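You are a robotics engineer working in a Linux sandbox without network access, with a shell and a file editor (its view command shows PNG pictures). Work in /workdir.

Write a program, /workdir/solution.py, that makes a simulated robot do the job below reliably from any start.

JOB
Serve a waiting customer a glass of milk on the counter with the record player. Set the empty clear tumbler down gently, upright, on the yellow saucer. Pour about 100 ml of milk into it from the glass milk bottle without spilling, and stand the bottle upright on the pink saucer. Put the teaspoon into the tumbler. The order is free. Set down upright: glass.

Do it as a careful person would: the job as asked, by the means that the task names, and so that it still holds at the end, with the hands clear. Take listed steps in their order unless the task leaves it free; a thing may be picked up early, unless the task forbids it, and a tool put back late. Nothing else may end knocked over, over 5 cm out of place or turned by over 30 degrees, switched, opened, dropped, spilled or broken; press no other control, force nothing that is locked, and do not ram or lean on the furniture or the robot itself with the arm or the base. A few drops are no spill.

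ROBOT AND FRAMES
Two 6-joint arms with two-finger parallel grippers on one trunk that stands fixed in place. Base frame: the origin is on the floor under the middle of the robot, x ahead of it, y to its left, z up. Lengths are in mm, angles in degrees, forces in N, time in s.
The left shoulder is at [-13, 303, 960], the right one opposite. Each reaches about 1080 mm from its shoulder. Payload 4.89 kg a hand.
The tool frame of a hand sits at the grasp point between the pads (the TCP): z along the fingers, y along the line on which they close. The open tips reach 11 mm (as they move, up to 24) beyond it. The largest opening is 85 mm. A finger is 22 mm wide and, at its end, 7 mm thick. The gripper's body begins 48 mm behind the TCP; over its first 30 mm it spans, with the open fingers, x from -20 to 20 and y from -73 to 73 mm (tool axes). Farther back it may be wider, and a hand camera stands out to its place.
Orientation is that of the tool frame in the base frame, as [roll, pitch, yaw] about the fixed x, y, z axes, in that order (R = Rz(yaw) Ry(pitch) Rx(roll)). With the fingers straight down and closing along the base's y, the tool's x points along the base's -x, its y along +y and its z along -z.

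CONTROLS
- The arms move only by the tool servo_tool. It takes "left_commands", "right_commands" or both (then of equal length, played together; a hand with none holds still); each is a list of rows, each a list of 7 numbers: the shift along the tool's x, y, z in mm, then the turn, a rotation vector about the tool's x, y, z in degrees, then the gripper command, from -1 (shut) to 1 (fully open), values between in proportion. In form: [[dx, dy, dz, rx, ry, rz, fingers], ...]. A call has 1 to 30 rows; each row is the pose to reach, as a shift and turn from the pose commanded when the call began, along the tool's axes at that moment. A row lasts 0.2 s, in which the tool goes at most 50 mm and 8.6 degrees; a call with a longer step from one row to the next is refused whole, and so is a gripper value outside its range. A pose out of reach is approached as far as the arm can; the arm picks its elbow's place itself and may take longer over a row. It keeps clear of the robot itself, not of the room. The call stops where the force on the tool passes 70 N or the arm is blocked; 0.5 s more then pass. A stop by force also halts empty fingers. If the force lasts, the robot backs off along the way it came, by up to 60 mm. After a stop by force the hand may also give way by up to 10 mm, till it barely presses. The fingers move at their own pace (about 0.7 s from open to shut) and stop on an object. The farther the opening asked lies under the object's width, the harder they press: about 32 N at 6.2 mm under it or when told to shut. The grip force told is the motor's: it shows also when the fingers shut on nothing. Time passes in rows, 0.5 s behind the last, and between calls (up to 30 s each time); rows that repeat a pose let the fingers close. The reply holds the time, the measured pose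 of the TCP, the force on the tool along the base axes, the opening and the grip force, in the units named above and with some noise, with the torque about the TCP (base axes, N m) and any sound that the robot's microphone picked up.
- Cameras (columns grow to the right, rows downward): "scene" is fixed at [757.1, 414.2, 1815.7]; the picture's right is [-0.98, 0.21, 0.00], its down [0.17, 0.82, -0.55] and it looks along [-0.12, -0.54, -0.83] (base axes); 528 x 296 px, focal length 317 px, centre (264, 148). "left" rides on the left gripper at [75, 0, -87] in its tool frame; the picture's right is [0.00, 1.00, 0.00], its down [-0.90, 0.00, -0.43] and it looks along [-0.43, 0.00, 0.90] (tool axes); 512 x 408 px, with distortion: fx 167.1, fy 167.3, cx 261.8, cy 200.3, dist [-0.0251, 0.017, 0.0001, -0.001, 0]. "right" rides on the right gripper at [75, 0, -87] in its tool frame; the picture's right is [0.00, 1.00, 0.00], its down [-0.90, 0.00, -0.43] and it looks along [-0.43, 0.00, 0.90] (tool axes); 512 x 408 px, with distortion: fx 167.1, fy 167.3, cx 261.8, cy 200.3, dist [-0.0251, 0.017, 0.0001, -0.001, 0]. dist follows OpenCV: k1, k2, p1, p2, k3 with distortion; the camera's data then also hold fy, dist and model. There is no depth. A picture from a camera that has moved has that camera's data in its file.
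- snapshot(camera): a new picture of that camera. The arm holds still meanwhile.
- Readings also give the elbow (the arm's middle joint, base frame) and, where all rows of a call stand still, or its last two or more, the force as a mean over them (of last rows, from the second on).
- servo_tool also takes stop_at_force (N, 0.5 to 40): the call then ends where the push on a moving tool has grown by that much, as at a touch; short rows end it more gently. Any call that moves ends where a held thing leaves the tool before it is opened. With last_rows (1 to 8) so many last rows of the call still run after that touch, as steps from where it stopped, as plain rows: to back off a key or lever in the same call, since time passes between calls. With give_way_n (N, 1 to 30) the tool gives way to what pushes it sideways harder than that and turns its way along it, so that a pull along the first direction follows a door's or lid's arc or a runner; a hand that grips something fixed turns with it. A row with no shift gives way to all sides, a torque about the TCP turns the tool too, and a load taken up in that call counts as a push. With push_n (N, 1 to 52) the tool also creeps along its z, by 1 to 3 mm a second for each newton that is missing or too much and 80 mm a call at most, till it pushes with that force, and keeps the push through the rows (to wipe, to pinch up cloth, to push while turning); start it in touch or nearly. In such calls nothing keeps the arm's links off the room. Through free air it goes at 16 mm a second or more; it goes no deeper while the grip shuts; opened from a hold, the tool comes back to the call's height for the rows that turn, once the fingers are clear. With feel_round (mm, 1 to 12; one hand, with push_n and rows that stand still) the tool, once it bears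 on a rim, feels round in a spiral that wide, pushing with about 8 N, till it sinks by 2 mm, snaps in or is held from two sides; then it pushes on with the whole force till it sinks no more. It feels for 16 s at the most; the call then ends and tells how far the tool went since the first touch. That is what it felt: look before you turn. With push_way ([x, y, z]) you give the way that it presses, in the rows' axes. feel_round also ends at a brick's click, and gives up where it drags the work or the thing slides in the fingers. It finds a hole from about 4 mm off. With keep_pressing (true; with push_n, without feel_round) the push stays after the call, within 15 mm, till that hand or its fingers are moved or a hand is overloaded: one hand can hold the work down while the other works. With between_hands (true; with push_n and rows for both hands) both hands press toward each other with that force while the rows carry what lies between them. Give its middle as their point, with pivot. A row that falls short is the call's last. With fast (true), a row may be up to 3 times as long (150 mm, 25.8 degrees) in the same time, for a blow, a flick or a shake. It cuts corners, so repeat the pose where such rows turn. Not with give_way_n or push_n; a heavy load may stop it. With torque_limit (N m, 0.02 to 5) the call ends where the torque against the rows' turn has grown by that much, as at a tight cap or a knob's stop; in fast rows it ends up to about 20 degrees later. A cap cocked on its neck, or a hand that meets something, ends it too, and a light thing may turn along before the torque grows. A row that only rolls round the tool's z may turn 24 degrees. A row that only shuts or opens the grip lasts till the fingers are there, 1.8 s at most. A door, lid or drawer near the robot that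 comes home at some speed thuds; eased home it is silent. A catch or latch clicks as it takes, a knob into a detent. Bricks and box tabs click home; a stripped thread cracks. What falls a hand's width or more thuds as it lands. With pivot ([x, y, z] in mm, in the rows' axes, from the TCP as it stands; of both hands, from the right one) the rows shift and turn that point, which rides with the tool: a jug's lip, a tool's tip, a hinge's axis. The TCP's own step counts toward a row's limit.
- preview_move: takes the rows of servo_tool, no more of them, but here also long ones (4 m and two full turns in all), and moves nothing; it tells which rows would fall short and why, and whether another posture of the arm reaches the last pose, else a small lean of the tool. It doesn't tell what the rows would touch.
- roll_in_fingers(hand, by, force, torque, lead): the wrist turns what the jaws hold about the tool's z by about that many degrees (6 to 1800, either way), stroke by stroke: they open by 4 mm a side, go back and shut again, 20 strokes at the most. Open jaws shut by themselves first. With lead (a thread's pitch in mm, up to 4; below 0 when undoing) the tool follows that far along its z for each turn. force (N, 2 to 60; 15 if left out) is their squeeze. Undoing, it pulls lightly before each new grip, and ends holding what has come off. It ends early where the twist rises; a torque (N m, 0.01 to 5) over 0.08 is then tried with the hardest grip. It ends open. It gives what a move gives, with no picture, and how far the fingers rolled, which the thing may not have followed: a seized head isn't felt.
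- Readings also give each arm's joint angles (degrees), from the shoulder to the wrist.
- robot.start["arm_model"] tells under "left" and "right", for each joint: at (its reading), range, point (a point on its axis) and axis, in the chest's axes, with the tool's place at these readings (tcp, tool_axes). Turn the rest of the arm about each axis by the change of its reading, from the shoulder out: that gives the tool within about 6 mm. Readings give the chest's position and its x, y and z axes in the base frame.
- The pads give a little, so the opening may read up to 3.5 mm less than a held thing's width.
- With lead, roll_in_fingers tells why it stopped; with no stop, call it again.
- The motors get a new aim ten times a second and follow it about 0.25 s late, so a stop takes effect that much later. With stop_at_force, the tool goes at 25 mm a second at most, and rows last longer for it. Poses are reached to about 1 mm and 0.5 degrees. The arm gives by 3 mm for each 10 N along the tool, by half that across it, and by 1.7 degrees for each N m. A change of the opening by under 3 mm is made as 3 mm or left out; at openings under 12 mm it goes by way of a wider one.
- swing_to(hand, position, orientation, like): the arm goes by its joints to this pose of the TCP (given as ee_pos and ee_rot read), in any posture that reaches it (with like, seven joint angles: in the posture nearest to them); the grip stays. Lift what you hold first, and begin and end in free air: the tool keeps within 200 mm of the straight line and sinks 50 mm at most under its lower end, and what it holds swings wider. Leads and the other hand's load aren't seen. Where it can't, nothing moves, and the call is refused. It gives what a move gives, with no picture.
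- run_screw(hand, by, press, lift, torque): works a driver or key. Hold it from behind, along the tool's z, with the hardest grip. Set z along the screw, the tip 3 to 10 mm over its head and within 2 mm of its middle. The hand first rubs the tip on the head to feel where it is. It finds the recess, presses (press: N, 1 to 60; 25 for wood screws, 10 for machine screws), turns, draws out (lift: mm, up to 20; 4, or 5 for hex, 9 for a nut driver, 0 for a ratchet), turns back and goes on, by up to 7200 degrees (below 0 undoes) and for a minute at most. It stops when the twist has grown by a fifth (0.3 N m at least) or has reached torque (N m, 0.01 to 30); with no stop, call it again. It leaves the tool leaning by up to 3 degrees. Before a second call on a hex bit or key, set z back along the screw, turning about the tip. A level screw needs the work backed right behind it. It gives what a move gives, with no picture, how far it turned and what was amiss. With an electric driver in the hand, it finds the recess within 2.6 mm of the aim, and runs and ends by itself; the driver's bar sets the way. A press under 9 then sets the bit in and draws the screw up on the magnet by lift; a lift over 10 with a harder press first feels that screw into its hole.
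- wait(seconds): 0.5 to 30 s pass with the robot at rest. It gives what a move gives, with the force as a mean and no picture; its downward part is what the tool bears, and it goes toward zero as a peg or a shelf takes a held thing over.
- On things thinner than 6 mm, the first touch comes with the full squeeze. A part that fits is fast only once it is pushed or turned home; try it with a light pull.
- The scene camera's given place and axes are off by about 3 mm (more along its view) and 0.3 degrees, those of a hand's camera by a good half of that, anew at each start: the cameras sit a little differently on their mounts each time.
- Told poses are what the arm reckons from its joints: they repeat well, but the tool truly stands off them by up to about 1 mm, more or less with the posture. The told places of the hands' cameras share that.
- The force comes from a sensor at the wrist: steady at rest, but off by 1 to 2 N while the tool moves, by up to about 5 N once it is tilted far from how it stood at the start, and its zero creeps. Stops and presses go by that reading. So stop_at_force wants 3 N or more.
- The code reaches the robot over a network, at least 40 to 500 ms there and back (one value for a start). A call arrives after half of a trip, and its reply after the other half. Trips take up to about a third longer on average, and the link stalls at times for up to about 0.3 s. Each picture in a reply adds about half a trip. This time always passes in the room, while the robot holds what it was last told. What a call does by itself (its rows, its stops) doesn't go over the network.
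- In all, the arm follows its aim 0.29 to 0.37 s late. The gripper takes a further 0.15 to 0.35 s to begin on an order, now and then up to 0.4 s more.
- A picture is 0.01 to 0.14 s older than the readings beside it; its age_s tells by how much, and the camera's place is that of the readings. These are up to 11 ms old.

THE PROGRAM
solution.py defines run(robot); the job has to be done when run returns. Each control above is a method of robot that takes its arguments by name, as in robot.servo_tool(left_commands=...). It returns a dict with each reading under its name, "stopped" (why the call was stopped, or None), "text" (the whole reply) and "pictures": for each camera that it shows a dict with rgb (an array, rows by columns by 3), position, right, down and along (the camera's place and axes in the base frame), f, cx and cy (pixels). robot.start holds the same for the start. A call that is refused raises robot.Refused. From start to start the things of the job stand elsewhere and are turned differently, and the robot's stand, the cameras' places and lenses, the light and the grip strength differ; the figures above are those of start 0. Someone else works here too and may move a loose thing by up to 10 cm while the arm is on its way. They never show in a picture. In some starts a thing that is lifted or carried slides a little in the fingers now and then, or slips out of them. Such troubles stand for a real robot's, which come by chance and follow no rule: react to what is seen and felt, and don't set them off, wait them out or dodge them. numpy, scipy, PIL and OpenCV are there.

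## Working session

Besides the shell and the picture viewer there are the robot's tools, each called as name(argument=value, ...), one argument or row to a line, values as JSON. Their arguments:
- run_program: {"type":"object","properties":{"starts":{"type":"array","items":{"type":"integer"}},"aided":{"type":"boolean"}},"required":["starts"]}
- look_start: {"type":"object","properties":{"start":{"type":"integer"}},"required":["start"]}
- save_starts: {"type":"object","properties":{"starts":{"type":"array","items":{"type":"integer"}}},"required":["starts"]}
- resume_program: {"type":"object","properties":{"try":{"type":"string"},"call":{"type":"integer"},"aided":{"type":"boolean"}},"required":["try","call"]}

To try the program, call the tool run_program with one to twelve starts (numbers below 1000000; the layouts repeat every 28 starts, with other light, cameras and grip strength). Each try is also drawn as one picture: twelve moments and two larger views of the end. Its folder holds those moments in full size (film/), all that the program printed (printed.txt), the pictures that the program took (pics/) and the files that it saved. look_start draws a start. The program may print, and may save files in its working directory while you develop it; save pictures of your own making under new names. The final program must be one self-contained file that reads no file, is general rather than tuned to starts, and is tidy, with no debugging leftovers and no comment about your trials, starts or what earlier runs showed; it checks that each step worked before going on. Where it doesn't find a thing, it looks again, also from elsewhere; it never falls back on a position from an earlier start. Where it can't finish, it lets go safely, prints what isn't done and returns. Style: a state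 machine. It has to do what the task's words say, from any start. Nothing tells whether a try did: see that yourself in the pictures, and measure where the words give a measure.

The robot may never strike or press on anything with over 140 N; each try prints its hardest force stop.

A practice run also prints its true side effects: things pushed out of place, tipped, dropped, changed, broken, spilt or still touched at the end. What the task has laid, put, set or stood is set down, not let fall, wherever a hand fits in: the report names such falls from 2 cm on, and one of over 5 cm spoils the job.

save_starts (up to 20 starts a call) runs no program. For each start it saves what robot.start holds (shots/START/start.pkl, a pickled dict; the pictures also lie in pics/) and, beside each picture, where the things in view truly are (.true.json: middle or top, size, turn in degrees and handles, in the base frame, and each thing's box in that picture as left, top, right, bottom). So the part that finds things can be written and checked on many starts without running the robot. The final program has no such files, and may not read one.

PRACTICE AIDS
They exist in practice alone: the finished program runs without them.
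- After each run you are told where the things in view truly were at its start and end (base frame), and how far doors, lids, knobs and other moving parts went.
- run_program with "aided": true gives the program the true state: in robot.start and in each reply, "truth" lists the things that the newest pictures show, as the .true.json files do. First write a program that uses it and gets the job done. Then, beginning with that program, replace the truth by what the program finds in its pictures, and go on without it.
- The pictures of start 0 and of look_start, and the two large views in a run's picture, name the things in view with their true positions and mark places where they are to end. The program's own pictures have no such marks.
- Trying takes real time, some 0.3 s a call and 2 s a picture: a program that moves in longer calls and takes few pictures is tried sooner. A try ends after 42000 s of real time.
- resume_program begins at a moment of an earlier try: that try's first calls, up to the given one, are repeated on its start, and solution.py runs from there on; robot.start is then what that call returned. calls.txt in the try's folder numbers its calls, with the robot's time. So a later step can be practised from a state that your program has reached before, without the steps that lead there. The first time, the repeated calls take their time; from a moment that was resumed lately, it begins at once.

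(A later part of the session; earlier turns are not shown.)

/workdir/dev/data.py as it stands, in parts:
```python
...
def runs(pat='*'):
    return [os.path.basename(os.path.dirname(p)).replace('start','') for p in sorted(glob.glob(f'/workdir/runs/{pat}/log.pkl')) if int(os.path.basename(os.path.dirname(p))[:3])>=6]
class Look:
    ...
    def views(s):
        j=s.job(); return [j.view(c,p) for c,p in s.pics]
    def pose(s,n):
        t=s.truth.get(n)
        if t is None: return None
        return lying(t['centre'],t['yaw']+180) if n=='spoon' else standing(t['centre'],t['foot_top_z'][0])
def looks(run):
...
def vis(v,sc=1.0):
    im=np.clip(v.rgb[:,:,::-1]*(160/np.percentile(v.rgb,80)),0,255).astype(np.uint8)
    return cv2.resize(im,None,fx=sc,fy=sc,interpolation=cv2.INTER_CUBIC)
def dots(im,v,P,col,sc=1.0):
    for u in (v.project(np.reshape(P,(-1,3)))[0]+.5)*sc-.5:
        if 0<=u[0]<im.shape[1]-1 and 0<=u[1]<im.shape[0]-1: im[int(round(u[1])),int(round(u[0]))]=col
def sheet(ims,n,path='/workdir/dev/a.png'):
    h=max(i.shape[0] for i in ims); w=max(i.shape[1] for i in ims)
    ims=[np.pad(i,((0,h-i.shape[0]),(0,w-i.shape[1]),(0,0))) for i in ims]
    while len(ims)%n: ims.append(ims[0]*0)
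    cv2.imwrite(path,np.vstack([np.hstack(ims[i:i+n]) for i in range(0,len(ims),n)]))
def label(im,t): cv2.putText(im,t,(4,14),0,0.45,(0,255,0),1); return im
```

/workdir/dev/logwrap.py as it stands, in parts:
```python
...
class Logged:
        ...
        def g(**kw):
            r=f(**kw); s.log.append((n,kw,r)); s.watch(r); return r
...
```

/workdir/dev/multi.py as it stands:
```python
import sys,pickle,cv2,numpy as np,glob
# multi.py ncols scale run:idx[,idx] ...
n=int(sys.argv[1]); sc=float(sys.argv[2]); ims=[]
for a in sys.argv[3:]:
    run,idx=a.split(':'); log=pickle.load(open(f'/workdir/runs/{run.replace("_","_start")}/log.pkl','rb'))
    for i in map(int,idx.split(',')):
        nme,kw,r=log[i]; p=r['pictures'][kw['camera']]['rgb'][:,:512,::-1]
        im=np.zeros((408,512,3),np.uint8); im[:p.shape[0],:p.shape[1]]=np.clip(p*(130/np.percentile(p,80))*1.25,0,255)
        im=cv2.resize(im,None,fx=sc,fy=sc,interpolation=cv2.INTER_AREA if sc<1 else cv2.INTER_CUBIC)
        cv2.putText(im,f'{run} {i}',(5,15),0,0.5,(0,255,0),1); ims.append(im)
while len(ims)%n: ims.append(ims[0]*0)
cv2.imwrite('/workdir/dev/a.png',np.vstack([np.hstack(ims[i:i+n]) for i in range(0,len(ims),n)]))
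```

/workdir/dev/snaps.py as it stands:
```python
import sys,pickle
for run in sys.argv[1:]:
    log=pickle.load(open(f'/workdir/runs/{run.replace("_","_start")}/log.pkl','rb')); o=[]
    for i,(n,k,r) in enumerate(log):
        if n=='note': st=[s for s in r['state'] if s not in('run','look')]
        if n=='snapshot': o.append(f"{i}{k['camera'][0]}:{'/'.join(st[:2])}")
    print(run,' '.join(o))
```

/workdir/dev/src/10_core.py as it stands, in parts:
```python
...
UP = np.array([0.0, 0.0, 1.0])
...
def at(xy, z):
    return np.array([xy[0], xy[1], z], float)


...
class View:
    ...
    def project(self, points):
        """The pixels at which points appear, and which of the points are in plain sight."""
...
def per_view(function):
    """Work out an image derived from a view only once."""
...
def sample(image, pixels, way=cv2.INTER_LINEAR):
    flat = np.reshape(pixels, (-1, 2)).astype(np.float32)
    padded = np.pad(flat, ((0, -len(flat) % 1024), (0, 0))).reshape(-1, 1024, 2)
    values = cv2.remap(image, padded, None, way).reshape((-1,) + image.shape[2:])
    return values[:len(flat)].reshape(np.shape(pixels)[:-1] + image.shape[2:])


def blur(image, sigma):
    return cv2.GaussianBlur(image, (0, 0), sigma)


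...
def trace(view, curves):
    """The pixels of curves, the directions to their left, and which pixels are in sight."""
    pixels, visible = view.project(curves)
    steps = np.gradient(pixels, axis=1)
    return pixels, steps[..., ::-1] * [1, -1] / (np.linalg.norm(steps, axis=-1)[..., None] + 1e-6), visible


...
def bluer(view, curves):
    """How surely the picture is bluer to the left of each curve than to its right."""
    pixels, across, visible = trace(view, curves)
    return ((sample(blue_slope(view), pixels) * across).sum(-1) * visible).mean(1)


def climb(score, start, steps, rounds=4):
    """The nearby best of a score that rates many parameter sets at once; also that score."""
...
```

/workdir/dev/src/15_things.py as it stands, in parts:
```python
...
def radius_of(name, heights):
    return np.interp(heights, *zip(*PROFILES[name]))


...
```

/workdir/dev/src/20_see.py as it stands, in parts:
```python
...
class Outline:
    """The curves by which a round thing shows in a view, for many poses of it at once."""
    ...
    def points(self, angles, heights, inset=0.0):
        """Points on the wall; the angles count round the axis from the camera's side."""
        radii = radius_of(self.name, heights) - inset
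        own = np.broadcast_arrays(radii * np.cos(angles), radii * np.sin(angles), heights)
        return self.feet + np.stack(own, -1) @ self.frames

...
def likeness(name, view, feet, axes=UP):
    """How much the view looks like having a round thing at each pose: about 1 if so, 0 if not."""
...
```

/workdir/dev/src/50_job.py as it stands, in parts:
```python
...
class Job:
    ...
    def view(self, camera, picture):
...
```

View /workdir/dev/a.png

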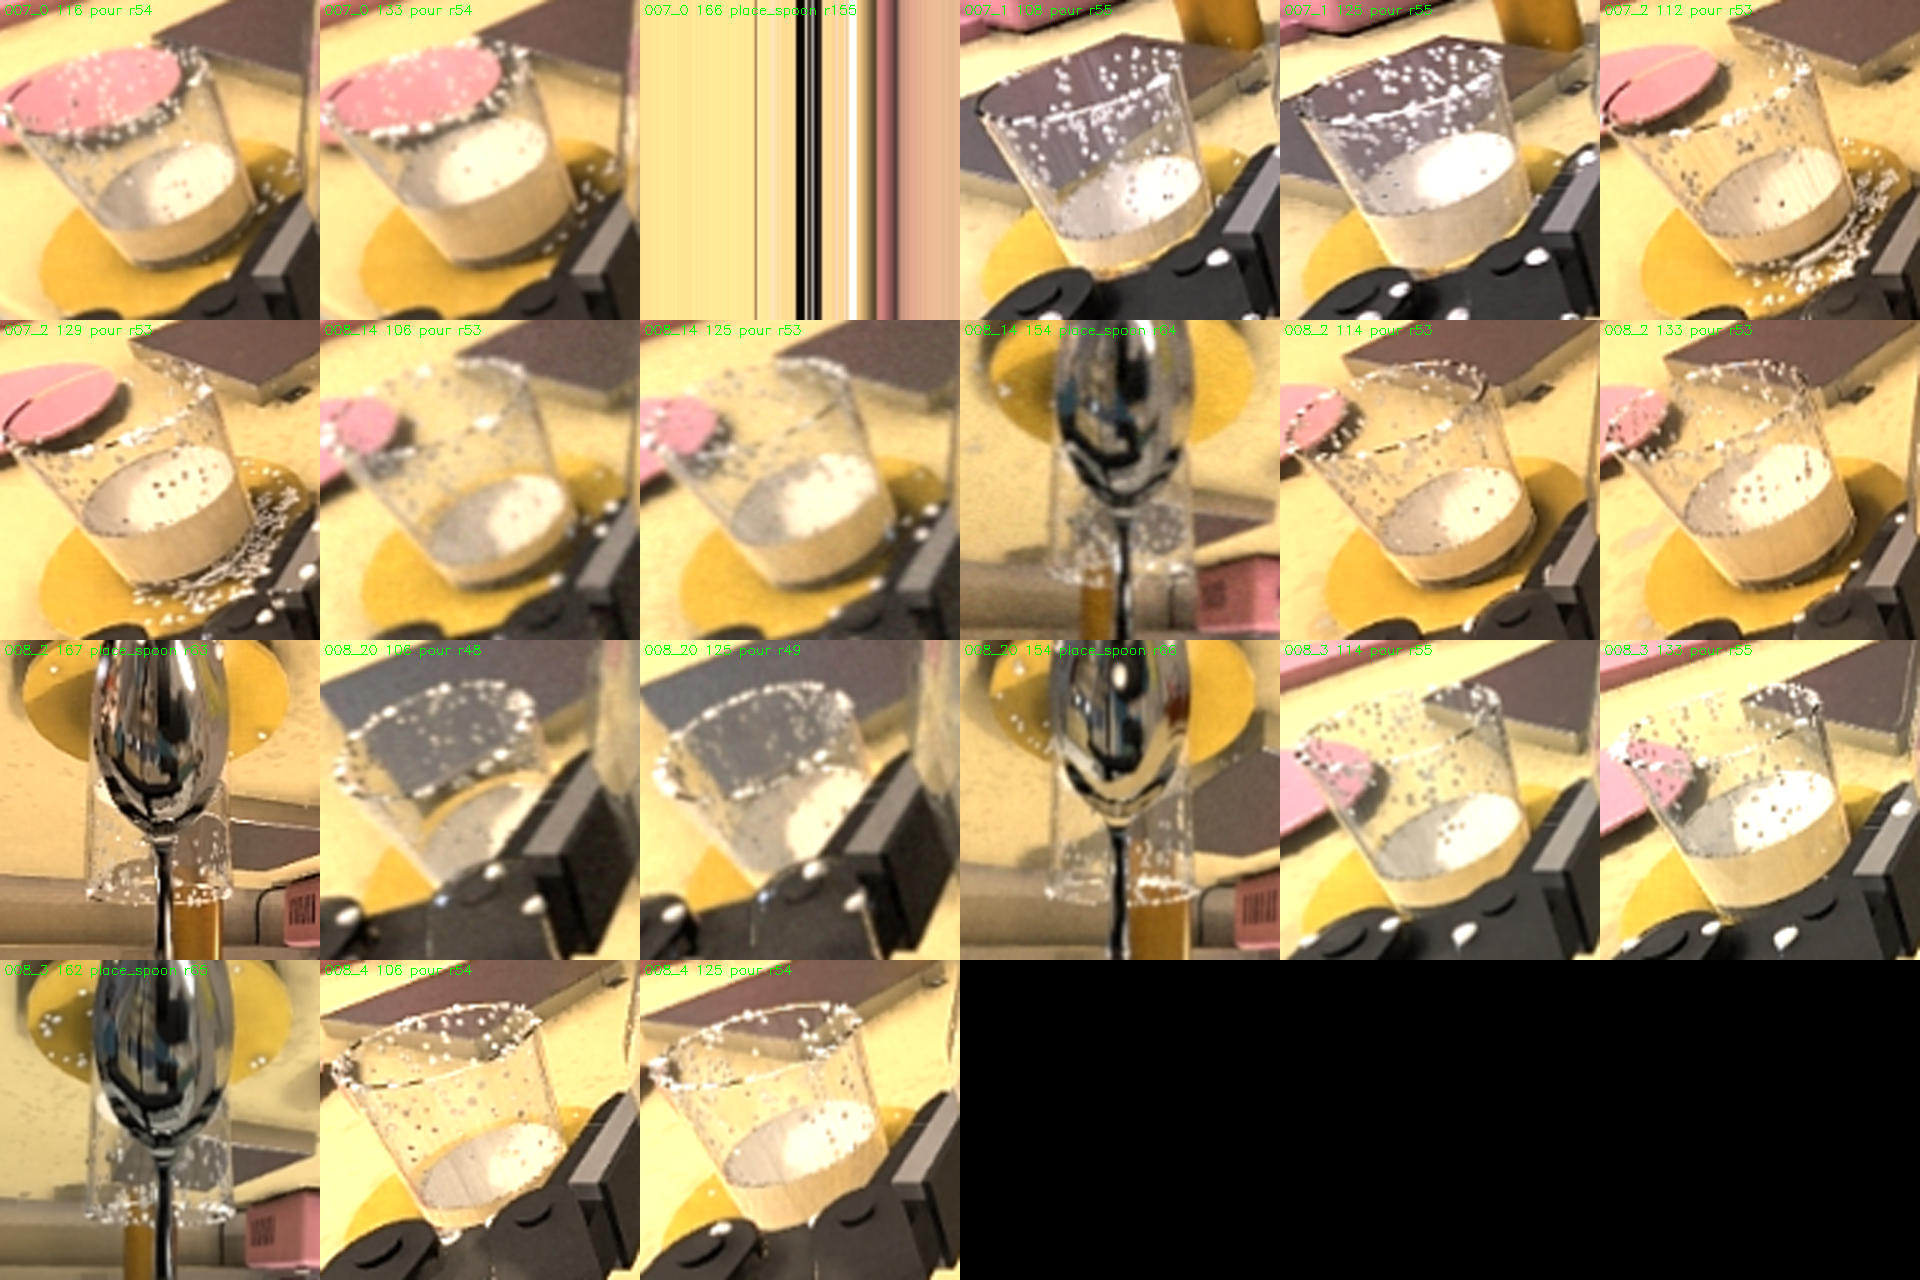

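```bash
cd /workdir/dev; export OMP_NUM_THREADS=1 OPENBLAS_NUM_THREADS=1; cat > t11.py <<'E'
from data import *
np.set_printoptions(precision=1,suppress=True,linewidth=200)
def ml(level): return np.pi*(level-7)*(radius_of('glass',(level+7)/2)-2)**2/1000
def surf(view,feet,levels,inset=2):
    sh=Outline('glass',view,feet,UP); return bluer(view,sh.points(np.linspace(-3.05,3.05,32),levels[:,None],inset))
ims=[]
for run in runs()[1:]:
    ls=[l for l in looks(run) if l.state[0]=='pour']
    if len(ls)<2: continue
    v=ls[0].views()[0]; tr=ls[0].pose('glass').p
    p,s=climb(lambda p:likeness('glass',v,np.c_[p,np.full(len(p),905)]),tr[:2],[1.5,1.5]); g=at(p,905)
    for l in ls:
        v=l.views()[0]; H=np.arange(8,85,0.5)
        o=[]
        for gg in (g,tr):
            S=surf(v,np.tile(gg,(len(H),1)),H); h=H[S.argmax()]; o.append('h %.1f ml %.0f s %.2f/%.2f'%(h,ml(h),S.max(),S[abs(H-h)>8].max()))
        q,s=climb(lambda p:surf(v,np.c_[p[:,:2],np.full(len(p),905)],p[:,2])*1.5+likeness('glass',v,np.c_[p[:,:2],np.full(len(p),905)]),[*g[:2],h],[1,1,1])
        ins=[surf(v,np.tile(g,(len(H),1)),H,i).max() for i in (0,1,2,3,4)]
        print(run.ljust(7),l.i,*o,q[:2]-tr[:2],'ml %.0f s %.2f'%(ml(q[2]),s),np.array(ins)*100,sep=' | ')
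        u=v.project(g+45*UP)[0]; im=vis(v,4); sh=Outline('glass',v,g[None],UP); dots(im,v,sh.points(np.linspace(-3.05,3.05,64),H[surf(v,np.tile(g,(len(H),1)),H).argmax()],2),(255,0,0),4)
        if l is not ls[0]: ims.append(label(cv2.getRectSubPix(im,(400,400),tuple(map(float,u*4))),f'{run} {l.i}'))
sheet(ims,4)
E
python3 t11.py; grep -H guess ../runs/00[78]*/printed.txt
```

```text
007_0   | 49 | h 80.5 ml 221 s 0.12/0.07 | h 82.0 ml 226 s 0.12/0.07 | [-0.6  2.4] | ml 221 s 1.18 | [16.1 15.3 12.2  9.4  7.9]
007_0   | 116 | h 28.0 ml 57 s 0.53/0.12 | h 30.0 ml 63 s 0.54/0.11 | [-0.6  1.6] | ml 59 s 1.50 | [51.9 53.  52.9 50.8 46.3]
007_0   | 133 | h 45.5 ml 109 s 0.47/0.23 | h 46.5 ml 112 s 0.48/0.21 | [-0.6 -0.7] | ml 113 s 1.28 | [47.4 48.4 47.1 42.2 34. ]
007_1   | 53 | h 57.0 ml 144 s 0.35/0.19 | h 58.0 ml 147 s 0.34/0.19 | [1.8 1.4] | ml 144 s 1.57 | [30.3 33.4 35.4 36.5 34.6]
007_1   | 108 | h 23.5 ml 45 s 0.34/0.24 | h 25.0 ml 49 s 0.34/0.22 | [0.2 1.2] | ml 44 s 1.17 | [33.2 34.4 34.2 33.2 30.6]
007_1   | 125 | h 38.0 ml 86 s 0.29/0.26 | h 39.5 ml 91 s 0.28/0.26 | [0.1 0.2] | ml 89 s 1.14 | [27.3 29.1 29.1 27.  24.1]
007_2   | 49 | h 11.5 ml 12 s 0.10/0.09 | h 68.5 ml 181 s 0.11/0.08 | [-0.8  0.2] | ml 180 s 1.39 | [18.8 13.6  9.5  7.3  4.4]
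007_2   | 112 | h 25.5 ml 50 s 0.56/0.12 | h 26.0 ml 52 s 0.57/0.15 | [-0.6  0.8] | ml 49 s 1.50 | [51.3 55.1 56.2 54.1 48.4]
007_2   | 129 | h 40.5 ml 94 s 0.55/0.17 | h 40.0 ml 92 s 0.57/0.17 | [-0.1 -0.1] | ml 93 s 1.52 | [53.2 55.2 55.2 52.7 47.1]
008_14  | 51 | h 63.0 ml 163 s 0.14/0.05 | h 65.0 ml 170 s 0.18/0.06 | [-0.7  2. ] | ml 164 s 1.13 | [22.2 19.7 13.8  7.9  2.7]
008_14  | 106 | h 18.0 ml 29 s 0.54/0.13 | h 19.5 ml 34 s 0.56/0.13 | [0.7 4.8] | ml 25 s 1.33 | [55.  55.4 54.1 51.4 47.3]
008_14  | 125 | h 33.0 ml 72 s 0.52/0.17 | h 34.5 ml 76 s 0.54/0.15 | [0.4 2.9] | ml 71 s 1.31 | [53.  53.  51.7 49.5 45.8]
008_2   | 51 | h 61.5 ml 158 s 0.15/0.11 | h 66.5 ml 174 s 0.14/0.10 | [-1.   0.2] | ml 171 s 1.34 | [19.4 15.4 15.2 13.3  6.6]
008_2   | 114 | h 26.0 ml 52 s 0.57/0.12 | h 26.0 ml 52 s 0.58/0.14 | [0.  0.4] | ml 50 s 1.60 | [54.  57.1 57.3 54.9 49.8]
008_2   | 133 | h 41.0 ml 95 s 0.55/0.19 | h 41.0 ml 95 s 0.56/0.20 | [-0.1  1.9] | ml 92 s 1.53 | [52.8 54.8 54.7 52.1 46.4]
008_20  | 51 | h 84.5 ml 235 s 0.18/0.09 | h 84.5 ml 235 s 0.19/0.09 | [-1.6 -0.6] | ml 250 s 0.97 | [19.9 19.4 18.3 16.8 16.1]
008_20  | 106 | h 25.0 ml 49 s 0.21/0.18 | h 23.5 ml 45 s 0.21/0.18 | [1.4 0.8] | ml 43 s 0.68 | [18.2 18.6 21.  21.1 20.2]
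008_20  | 125 | h 84.5 ml 235 s 0.14/0.10 | h 84.0 ml 233 s 0.16/0.10 | [1.8 0.5] | ml 230 s 0.71 | [12.  10.8 14.3 16.8 16.7]
008_3   | 51 | h 57.0 ml 144 s 0.18/0.12 | h 57.0 ml 144 s 0.16/0.09 | [-0.5  0.8] | ml 144 s 1.36 | [17.5 19.2 18.  13.1  7.7]
008_3   | 114 | h 24.0 ml 46 s 0.36/0.10 | h 24.5 ml 47 s 0.36/0.09 | [-0.2 -0.8] | ml 48 s 1.15 | [37.4 37.  35.7 34.3 32.8]
008_3   | 133 | h 39.0 ml 89 s 0.54/0.13 | h 39.5 ml 91 s 0.56/0.11 | [-0.6 -0.8] | ml 92 s 1.50 | [52.8 55.  54.1 50.4 43.6]
008_4   | 51 | h 57.0 ml 144 s 0.23/0.12 | h 55.0 ml 138 s 0.20/0.09 | [-1.8 -0.9] | ml 142 s 1.38 | [13.6 17.8 23.2 23.6 19. ]
008_4   | 106 | h 21.0 ml 38 s 0.31/0.17 | h 19.0 ml 32 s 0.32/0.15 | [ 0.4 -0.1] | ml 32 s 1.09 | [29.6 30.1 31.  31.7 31.4]
008_4   | 125 | h 35.0 ml 77 s 0.40/0.15 | h 34.0 ml 75 s 0.41/0.12 | [-0.9 -0.8] | ml 76 s 1.20 | [37.4 39.4 40.4 40.3 37.8]
../runs/007_start0/printed.txt:guess 60.0
../runs/007_start0/printed.txt:guess 100.0
../runs/007_start1/printed.txt:guess 60.0
../runs/007_start1/printed.txt:guess 100.0
../runs/007_start2/printed.txt:guess 60.0
../runs/007_start2/printed.txt:guess 100.0
../runs/008_start14/printed.txt:guess 60.0
../runs/008_start14/printed.txt:guess 100.0
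../runs/008_start2/printed.txt:guess 60.0
../runs/008_start2/printed.txt:guess 100.0
../runs/008_start20/printed.txt:guess 60.0
../runs/008_start20/printed.txt:guess 100.0
../runs/008_start3/printed.txt:guess 60.0
../runs/008_start3/printed.txt:guess 100.0
../runs/008_start4/printed.txt:guess 60.0
../runs/008_start4/printed.txt:guess 100.0
```

```bash
cd /workdir/dev; export OMP_NUM_THREADS=1 OPENBLAS_NUM_THREADS=1; cat > t11.py <<'E'
from data import *
np.set_printoptions(precision=1,suppress=True,linewidth=200)
def ml(level): return np.pi*(level-7)*(radius_of('glass',(level+7)/2)-2)**2/1000
def mk(w,med,fl):
  def f(view):
    rgb=cv2.medianBlur(view.rgb,med) if med else view.rgb
    m=np.log(blur(rgb,0.8)+12)@np.float32([-w,0,1]); slope=np.dstack(np.gradient(m)[::-1]); size=np.linalg.norm(slope,axis=-1)
    return slope/(size+fl+blur(size,2.5))[...,None]
  return per_view(f)
F=[blue_slope,mk(.5,0,.004),mk(.5,5,.004),mk(.5,5,.02),mk(.3,5,.02)]
def surf(f,view,feet,levels,inset=1.5):
    sh=Outline('glass',view,feet,UP); px,ac,vi=trace(view,sh.points(np.linspace(-3.05,3.05,32),levels[:,None],inset))
    return ((sample(f(view),px)*ac).sum(-1)*vi).sum(1)/np.maximum(vi.sum(1),20)
for run in runs()[1:]:
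    ls=[l for l in looks(run) if l.state[0]=='pour']
    if len(ls)<2: continue
    v0=ls[0].views()[0]; tr=ls[0].pose('glass').p
    p,s=climb(lambda p:likeness('glass',v0,np.c_[p,np.full(len(p),905)]),tr[:2],[1.5,1.5]); g=at(p,905)
    for l in ls:
        v=l.views()[0]; H=np.arange(8,66,0.5)
        o=[]
        for f in F:
            S=surf(f,v,np.tile(g,(len(H),1)),H); h=H[S.argmax()]; o.append('ml %3.0f s %.2f/%.2f'%(ml(h),S.max(),S[abs(H-h)>8].max()))
        print(run.ljust(7),'%3d'%l.i,*o,sep=' | ')
E
python3 t11.py
```

```text
007_0   |  49 | ml   9 s 0.09/0.07 | ml 115 s 0.22/0.16 | ml 101 s 0.20/0.08 | ml 101 s 0.15/0.07 | ml 101 s 0.19/0.07
007_0   | 116 | ml  57 s 0.53/0.11 | ml  52 s 0.47/0.26 | ml  59 s 0.52/0.27 | ml  59 s 0.44/0.21 | ml  57 s 0.40/0.21
007_0   | 133 | ml 109 s 0.48/0.24 | ml 107 s 0.48/0.29 | ml 106 s 0.54/0.30 | ml 106 s 0.47/0.23 | ml 104 s 0.44/0.22
007_1   |  53 | ml 144 s 0.35/0.14 | ml 141 s 0.16/0.05 | ml 152 s 0.23/0.12 | ml 152 s 0.18/0.08 | ml 155 s 0.13/0.06
007_1   | 108 | ml  42 s 0.49/0.17 | ml  45 s 0.48/0.14 | ml  42 s 0.54/0.18 | ml  42 s 0.48/0.14 | ml  42 s 0.48/0.15
007_1   | 125 | ml  86 s 0.29/0.20 | ml  89 s 0.45/0.25 | ml  88 s 0.54/0.26 | ml  88 s 0.47/0.20 | ml  88 s 0.47/0.20
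007_2   |  49 | ml  11 s 0.12/0.10 | ml 160 s 0.21/0.13 | ml 163 s 0.21/0.08 | ml 163 s 0.19/0.07 | ml 165 s 0.20/0.08
007_2   | 112 | ml  52 s 0.56/0.13 | ml  47 s 0.48/0.17 | ml  52 s 0.56/0.21 | ml  52 s 0.48/0.16 | ml  52 s 0.46/0.18
007_2   | 129 | ml  92 s 0.55/0.17 | ml  88 s 0.43/0.20 | ml  94 s 0.55/0.27 | ml  94 s 0.48/0.21 | ml  92 s 0.44/0.21
008_14  |  51 | ml 161 s 0.17/0.04 | ml 160 s 0.23/0.22 | ml 125 s 0.27/0.22 | ml 125 s 0.19/0.18 | ml 125 s 0.21/0.18
008_14  | 106 | ml  29 s 0.55/0.15 | ml  31 s 0.53/0.23 | ml  29 s 0.54/0.30 | ml  29 s 0.48/0.25 | ml  28 s 0.47/0.25
008_14  | 125 | ml  70 s 0.52/0.18 | ml  69 s 0.45/0.21 | ml  72 s 0.51/0.29 | ml  72 s 0.43/0.23 | ml  70 s 0.39/0.22
008_2   |  51 | ml  12 s 0.14/0.13 | ml 171 s 0.21/0.19 | ml 170 s 0.25/0.14 | ml 170 s 0.21/0.11 | ml 170 s 0.22/0.12
008_2   | 114 | ml  52 s 0.57/0.12 | ml  49 s 0.50/0.19 | ml  53 s 0.55/0.24 | ml  53 s 0.48/0.19 | ml  52 s 0.45/0.21
008_2   | 133 | ml  97 s 0.55/0.20 | ml  91 s 0.43/0.18 | ml  97 s 0.56/0.28 | ml  97 s 0.49/0.22 | ml  97 s 0.46/0.22
008_20  |  51 | ml 171 s 0.07/0.02 | ml  66 s 0.21/0.03 | ml  66 s 0.07/0.02 | ml  66 s 0.06/0.01 | ml  66 s 0.17/0.00
008_20  | 106 | ml  49 s 0.32/0.06 | ml  49 s 0.27/0.05 | ml  49 s 0.27/0.05 | ml  49 s 0.23/0.04 | ml  49 s 0.21/0.07
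008_20  | 125 | ml  80 s 0.16/0.10 | ml  77 s 0.22/0.10 | ml  76 s 0.25/0.13 | ml  76 s 0.19/0.10 | ml  75 s 0.20/0.11
008_3   |  51 | ml 142 s 0.19/0.12 | ml 112 s 0.23/0.22 | ml 110 s 0.21/0.17 | ml 107 s 0.16/0.12 | ml 104 s 0.18/0.12
008_3   | 114 | ml  43 s 0.55/0.12 | ml  38 s 0.48/0.21 | ml  43 s 0.53/0.21 | ml  45 s 0.45/0.19 | ml  43 s 0.41/0.17
008_3   | 133 | ml  89 s 0.55/0.15 | ml  86 s 0.45/0.18 | ml  89 s 0.56/0.23 | ml  89 s 0.50/0.18 | ml  89 s 0.48/0.19
008_4   |  51 | ml 146 s 0.21/0.14 | ml 149 s 0.23/0.16 | ml 144 s 0.26/0.17 | ml 147 s 0.20/0.12 | ml 147 s 0.20/0.13
008_4   | 106 | ml  36 s 0.48/0.17 | ml  34 s 0.45/0.19 | ml  31 s 0.46/0.20 | ml  31 s 0.41/0.13 | ml  31 s 0.41/0.13
008_4   | 125 | ml  76 s 0.53/0.18 | ml  88 s 0.42/0.27 | ml  76 s 0.51/0.31 | ml  76 s 0.42/0.23 | ml  76 s 0.38/0.24
```

```bash
cd /workdir/dev; python3 snaps.py 008_14 008_22 008_5 008_4 008_8 007_1 008_2; grep -H "INHAND\|MOVED\|SOUND\|:" ../runs/00[78]*/printed.txt | cut -d/ -f3- | sed 's/printed.txt://' | cut -c1-170
```

```text
008_14 5r:survey/<module> 8r:survey/<module> 11r:survey/<module> 14r:survey/<module> 16l:survey/<module> 17s:survey/<module> 21r:line_up/take_glass 26r:grasp_and_lift/take_glass 29r:put_on/place_glass 30l:put_on/place_glass 31s:put_on/place_glass 37r:put_down/put_on 43r:line_up/take_bottle 48r:grasp_and_lift/take_bottle 51r:pour/<module> 54r:tip/pour 106r:pour/<module> 109r:tip/pour 125r:pour/<module> 128r:put_on/place_bottle 129l:put_on/place_bottle 130s:put_on/place_bottle 136r:put_down/put_on 144r:line_up/take_spoon 150r:grasp_and_lift/take_spoon 154r:place_spoon/<module> 158r:place_spoon/<module> 162r:place_spoon/<module> 163l:place_spoon/<module>
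008_22 5r:survey/<module> 8r:survey/<module> 11r:survey/<module> 14r:survey/<module> 16l:survey/<module> 17s:survey/<module> 21r:line_up/take_glass 26r:grasp_and_lift/take_glass 29r:put_on/place_glass 30l:put_on/place_glass 31s:put_on/place_glass 34r:put_on/place_glass 35l:put_on/place_glass 36s:put_on/place_glass 42r:put_down/put_on 48r:line_up/take_bottle 53r:grasp_and_lift/take_bottle 56r:pour/<module> 59r:tip/pour
008_5 5r:survey/<module> 8r:survey/<module> 11r:survey/<module> 14r:survey/<module> 16l:survey/<module> 17s:survey/<module> 21r:line_up/take_glass 26r:grasp_and_lift/take_glass 29r:put_on/place_glass 30l:put_on/place_glass 31s:put_on/place_glass 37r:put_down/put_on 43r:line_up/take_bottle 48r:grasp_and_lift/take_bottle
008_4 5r:survey/<module> 8r:survey/<module> 11r:survey/<module> 14r:survey/<module> 16l:survey/<module> 17s:survey/<module> 21r:line_up/take_glass 26r:grasp_and_lift/take_glass 29r:put_on/place_glass 30l:put_on/place_glass 31s:put_on/place_glass 37r:put_down/put_on 43r:line_up/take_bottle 48r:grasp_and_lift/take_bottle 51r:pour/<module> 54r:tip/pour 106r:pour/<module> 109r:tip/pour 125r:pour/<module> 128r:put_on/place_bottle 129l:put_on/place_bottle 130s:put_on/place_bottle 136r:put_down/put_on 144r:line_up/take_spoon
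008_8 5r:survey/<module> 8r:survey/<module> 11r:survey/<module> 14r:survey/<module> 16l:survey/<module> 17s:survey/<module> 21r:line_up/take_glass 26r:grasp_and_lift/take_glass
007_1 5r:survey/<module> 8r:survey/<module> 11r:survey/<module> 14r:survey/<module> 16l:survey/<module> 17s:survey/<module> 21r:line_up/take_glass 25r:line_up/take_glass 31r:put_on/place_glass 32l:put_on/place_glass 33s:put_on/place_glass 41r:put_down/put_on 47r:line_up/take_bottle 53r:pour/<module> 54l:pour/<module> 55s:pour/<module> 108r:pour/<module> 125r:pour/<module> 128r:put_on/place_bottle 129l:put_on/place_bottle 130s:put_on/place_bottle 138r:put_down/put_on 146r:line_up/take_spoon
008_2 5r:survey/<module> 8r:survey/<module> 11r:survey/<module> 14r:survey/<module> 16l:survey/<module> 17s:survey/<module> 21r:line_up/take_glass 26r:grasp_and_lift/take_glass 29r:put_on/place_glass 30l:put_on/place_glass 31s:put_on/place_glass 37r:put_down/put_on 43r:line_up/take_bottle 48r:grasp_and_lift/take_bottle 51r:pour/<module> 54r:tip/pour 114r:pour/<module> 117r:tip/pour 133r:pour/<module> 136r:put_on/place_bottle 137l:put_on/place_bottle 138s:put_on/place_bottle 141r:put_on/place_bottle 142l:put_on/place_bottle 143s:put_on/place_bottle 149r:put_down/put_on 157r:line_up/take_spoon 163r:grasp_and_lift/take_spoon 167r:place_spoon/<module> 172r:place_spoon/<module> 176r:place_spoon/<module> 177l:place_spoon/<module>
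007_start0/  INHAND 24 23.9 glass [16.3  0.2 20.4] -0.0 70.4 ['grasp_and_lift', 'take_glass']
007_start0/  INHAND 46 57.0 bottle [ 0.3 -0.3  3.1] -0.1 79.2 ['grasp_and_lift', 'take_bottle']
007_start0/  INHAND 159 222.1 spoon [53.6  0.2 17.5] 0 8.4 ['grasp_and_lift', 'take_spoon']
007_start0/  INHAND 169 235.1 spoon [62.5  4.9 25.9] 0 0.0 ['feel_toward', 'place_spoon']
007_start1/  MOVED 19 20.4 glass [ 969. -247.  945.] [ 977. -185.  945.] 0 [918.5, -247.4, 1032.1] ['travel', 'line_up', 'take_glass']
007_start1/  MOVED 22 22.0 glass [ 977. -185.  945.] [ 982. -148.  945.] 0 [918.2, -247.0, 1032.1] ['set_opening', 'line_up', 'take_glass']
007_start1/  INHAND 28 30.8 glass [36.1 -3.2 36.7] 2.0 70.1 ['grasp_and_lift', 'take_glass']
007_start1/  INHAND 50 63.7 bottle [-0.7  0.3  1.9] -0.1 78.7 ['grasp_and_lift', 'take_bottle']
007_start1/  MOVED 150 233.1 spoon [ 672. -195.  907.] [ 671. -185.  907.] 3 [618.5, -202.2, 927.0] ['set_opening', 'grasp_and_lift', 'take_spoon']
007_start1/take_spoon: the spoon isn't in the hand
007_start1/Not done: the teaspoon isn't in the tumbler
007_start2/  INHAND 24 25.0 glass [16.8  1.  20.1] -0.1 70.0 ['grasp_and_lift', 'take_glass']
007_start2/  INHAND 46 59.0 bottle [-0.8 -1.   3.1] -0.1 78.4 ['grasp_and_lift', 'take_bottle']
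007_start2/  INHAND 47 64.4 bottle [-11.1  -0.8   2.6] 3.9 77.5 ['travel', 'pour']
007_start2/  INHAND 52 70.7 bottle [-10.4  -0.4   2.5] 0.1 77.5 ['tip', 'pour']
007_start2/  INHAND 109 153.1 bottle [-11.1  -0.8   2.9] 2.9 77.5 ['tip', 'pour']
007_start2/  INHAND 113 161.1 bottle [-10.2  -0.2   2.7] -0.2 77.5 ['tip', 'pour']
007_start2/  INHAND 126 184.2 bottle [-10.3  -0.5   2.9] 3.0 77.5 ['tip', 'pour']
007_start2/  INHAND 130 192.9 bottle [-17.6  -0.2   3.1] 4.8 77.5 ['travel', 'put_on', 'place_bottle']
007_start2/  INHAND 139 201.0 bottle [-18.5   0.3   6.1] 2.8 85.2 ['set_opening', 'put_down', 'put_on', 'place_bottle']
007_start2/take_spoon: the spoon isn't in the hand
007_start2/Not done: the teaspoon isn't in the tumbler
008_start14/  INHAND 24 27.1 glass [10.5 -0.3 39.3] 0.8 71.0 ['grasp_and_lift', 'take_glass']
008_start14/  INHAND 46 65.1 bottle [-0.5  0.   4. ] -0.0 79.4 ['grasp_and_lift', 'take_bottle']
008_start14/  INHAND 133 197.1 bottle [-3.3  0.1  3.5] -0.3 85.1 ['set_opening', 'put_down', 'put_on', 'place_bottle']
008_start14/  INHAND 148 223.7 spoon [43.8 -0.6 17.6] 0 9.3 ['grasp_and_lift', 'take_spoon']
008_start14/  INHAND 156 240.0 spoon [43.3 -4.7 22.7] 0 0.0 ['feel_toward', 'place_spoon']
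008_start2/  INHAND 24 25.0 glass [16.6  0.6 20.1] 0.7 70.0 ['grasp_and_lift', 'take_glass']
008_start2/  INHAND 46 57.9 bottle [-0.3 -0.5  3.3] -0.1 79.2 ['grasp_and_lift', 'take_bottle']
008_start2/  INHAND 92 120.1 bottle [-2.   0.6  1.8] 0.1 78.9 ['tip', 'pour', '<module>']
008_start2/  INHAND 161 231.6 spoon [43.1 -0.3 17.4] 0 8.8 ['grasp_and_lift', 'take_spoon']
008_start2/  INHAND 170 252.0 spoon [40.6 -0.4 20.9] 0 0.0 ['feel_toward', 'place_spoon']
008_start2/  INHAND 173 253.9 spoon [43.6  6.2 21.3] 0 29.9 ['set_opening', 'place_spoon', '<module>']
008_start20/  INHAND 24 25.2 glass [17.6 -0.9 19.6] -0.0 71.4 ['grasp_and_lift', 'take_glass']
008_start20/  INHAND 46 57.0 bottle [-0.   0.7  3.8] -0.0 79.2 ['grasp_and_lift', 'take_bottle']
008_start20/  INHAND 148 211.5 spoon [44.6  0.1 17.3] 0 9.4 ['grasp_and_lift', 'take_spoon']
008_start20/  INHAND 159 231.4 spoon [49.9  0.2 21.7] 0 30.0 ['set_opening', 'place_spoon', '<module>']
008_start22/  INHAND 24 26.6 glass [16.6 -0.  20.2] -0.0 69.6 ['grasp_and_lift', 'take_glass']
008_start22/  INHAND 27 29.6 glass [19.4  0.1 16.4] 2.8 69.6 ['travel', 'put_on', 'place_glass']
008_start22/  INHAND 39 41.7 glass [22.5 -0.2 15.4] -0.0 84.8 ['set_opening', 'put_down', 'put_on', 'place_glass']
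008_start22/  INHAND 51 60.6 bottle [0.2 0.5 3.4] -0.0 77.6 ['grasp_and_lift', 'take_bottle']
008_start22/  INHAND 57 69.0 bottle [-44.7   6.   16.1] -11.2 77.1 ['tip', 'pour']
008_start22/  MOVED 60 71.0 glass [ 772. -283.  950.] [ 772. -292.  954.] 10 [763.2, -237.1, 1048.2] ['tip', 'pour']
008_start22/  MOVED 62 73.7 glass [ 772. -292.  953.] [ 772. -297.  951.] 3 [763.2, -240.9, 1043.5] ['weigh', 'tip', 'pour', '<module>']
008_start22/  MOVED 62 73.7 saucer0 [ 775. -282.  907.] [ 775. -291.  907.] 0 [763.2, -240.9, 1043.5] ['weigh', 'tip', 'pour', '<module>']
008_start22/  MOVED 133 168.4 glass [ 780. -298.  958.] [ 781. -301.  957.] 24 [763.6, -250.3, 1037.0] ['tip', 'pour', '<module>']
008_start22/  MOVED 135 171.1 glass [ 781. -301.  957.] [ 784. -310.  954.] 9 [763.6, -250.2, 1037.0] ['weigh', 'tip', 'pour', '<module>']
008_start22/  INHAND 144 188.9 bottle [-45.9   5.5  16.1] 11.8 77.1 ['tip', 'pour']
008_start22/  INHAND 145 191.1 bottle [-42.9   7.1  20. ] 15.8 77.6 ['pour', '<module>']
008_start22/pour: the arm fell short of its aim
008_start22/Not done: only 0 ml of milk are poured; the bottle isn't on the pink saucer; the teaspoon isn't in the tumbler
008_start3/  INHAND 24 28.7 glass [15.8  0.2 19.9] -0.1 70.7 ['grasp_and_lift', 'take_glass']
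008_start3/  INHAND 46 65.9 bottle [-0.9 -0.1  1.7] -0.1 79.2 ['grasp_and_lift', 'take_bottle']
008_start3/  INHAND 156 255.2 spoon [44.4 -0.5 16.9] 0 9.2 ['grasp_and_lift', 'take_spoon']
008_start3/  INHAND 167 276.8 spoon [50.   0.2 22.5] 0 29.5 ['set_opening', 'place_spoon', '<module>']
008_start4/  INHAND 24 22.6 glass [17.   1.2 19.8] 0.0 71.1 ['grasp_and_lift', 'take_glass']
008_start4/  INHAND 46 53.7 bottle [-0.8 -0.7  3.4] -0.0 79.2 ['grasp_and_lift', 'take_bottle']
008_start4/  INHAND 133 177.3 bottle [-2.9  0.3  2.3] 0.9 85.3 ['set_opening', 'put_down', 'put_on', 'place_bottle']
008_start4/  INHAND 148 203.6 spoon [42.8  3.  44.6] 0 0.0 ['grasp_and_lift', 'take_spoon']
008_start4/take_spoon: a move was stopped: stopped in row 5 (right hand): the held thing left the tool; the commanded pose is now the measured one
008_start4/Not done: the teaspoon isn't in the tumbler
008_start5/  INHAND 24 29.7 glass [16.3  0.2 20.7] -0.1 71.0 ['grasp_and_lift', 'take_glass']
008_start5/  INHAND 46 67.4 bottle [-13.6  -0.3   4.7] 0.0 78.8 ['grasp_and_lift', 'take_bottle']
008_start5/pour: there is no room for the hand
008_start5/Not done: only 0 ml of milk are poured; the bottle isn't on the pink saucer; the teaspoon isn't in the tumbler
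008_start8/  INHAND 24 24.1 glass [17.5 -0.5 19.4] -0.2 69.9 ['grasp_and_lift', 'take_glass']
008_start8/  INHAND 27 26.7 glass [ 64.8 -69.9  37.3] 7.8 30.7 ['travel', 'put_on', 'place_glass']
008_start8/place_glass: a move was stopped: stopped in row 8 (right hand): the held thing left the tool; the commanded pose is now the measured one
008_start8/Not done: the tumbler isn't on the yellow saucer; only 0 ml of milk are poured; the bottle isn't on the pink saucer; the teaspoon isn't in the tumbler
```

```bash
cd /workdir/dev; python3 multi.py 4 0.95 008_14:26 007_1:31 008_22:29 008_8:26 008_5:48 008_22:56,59 007_2:132 008_14:150,154,158,162
```

```text
(no output)
```

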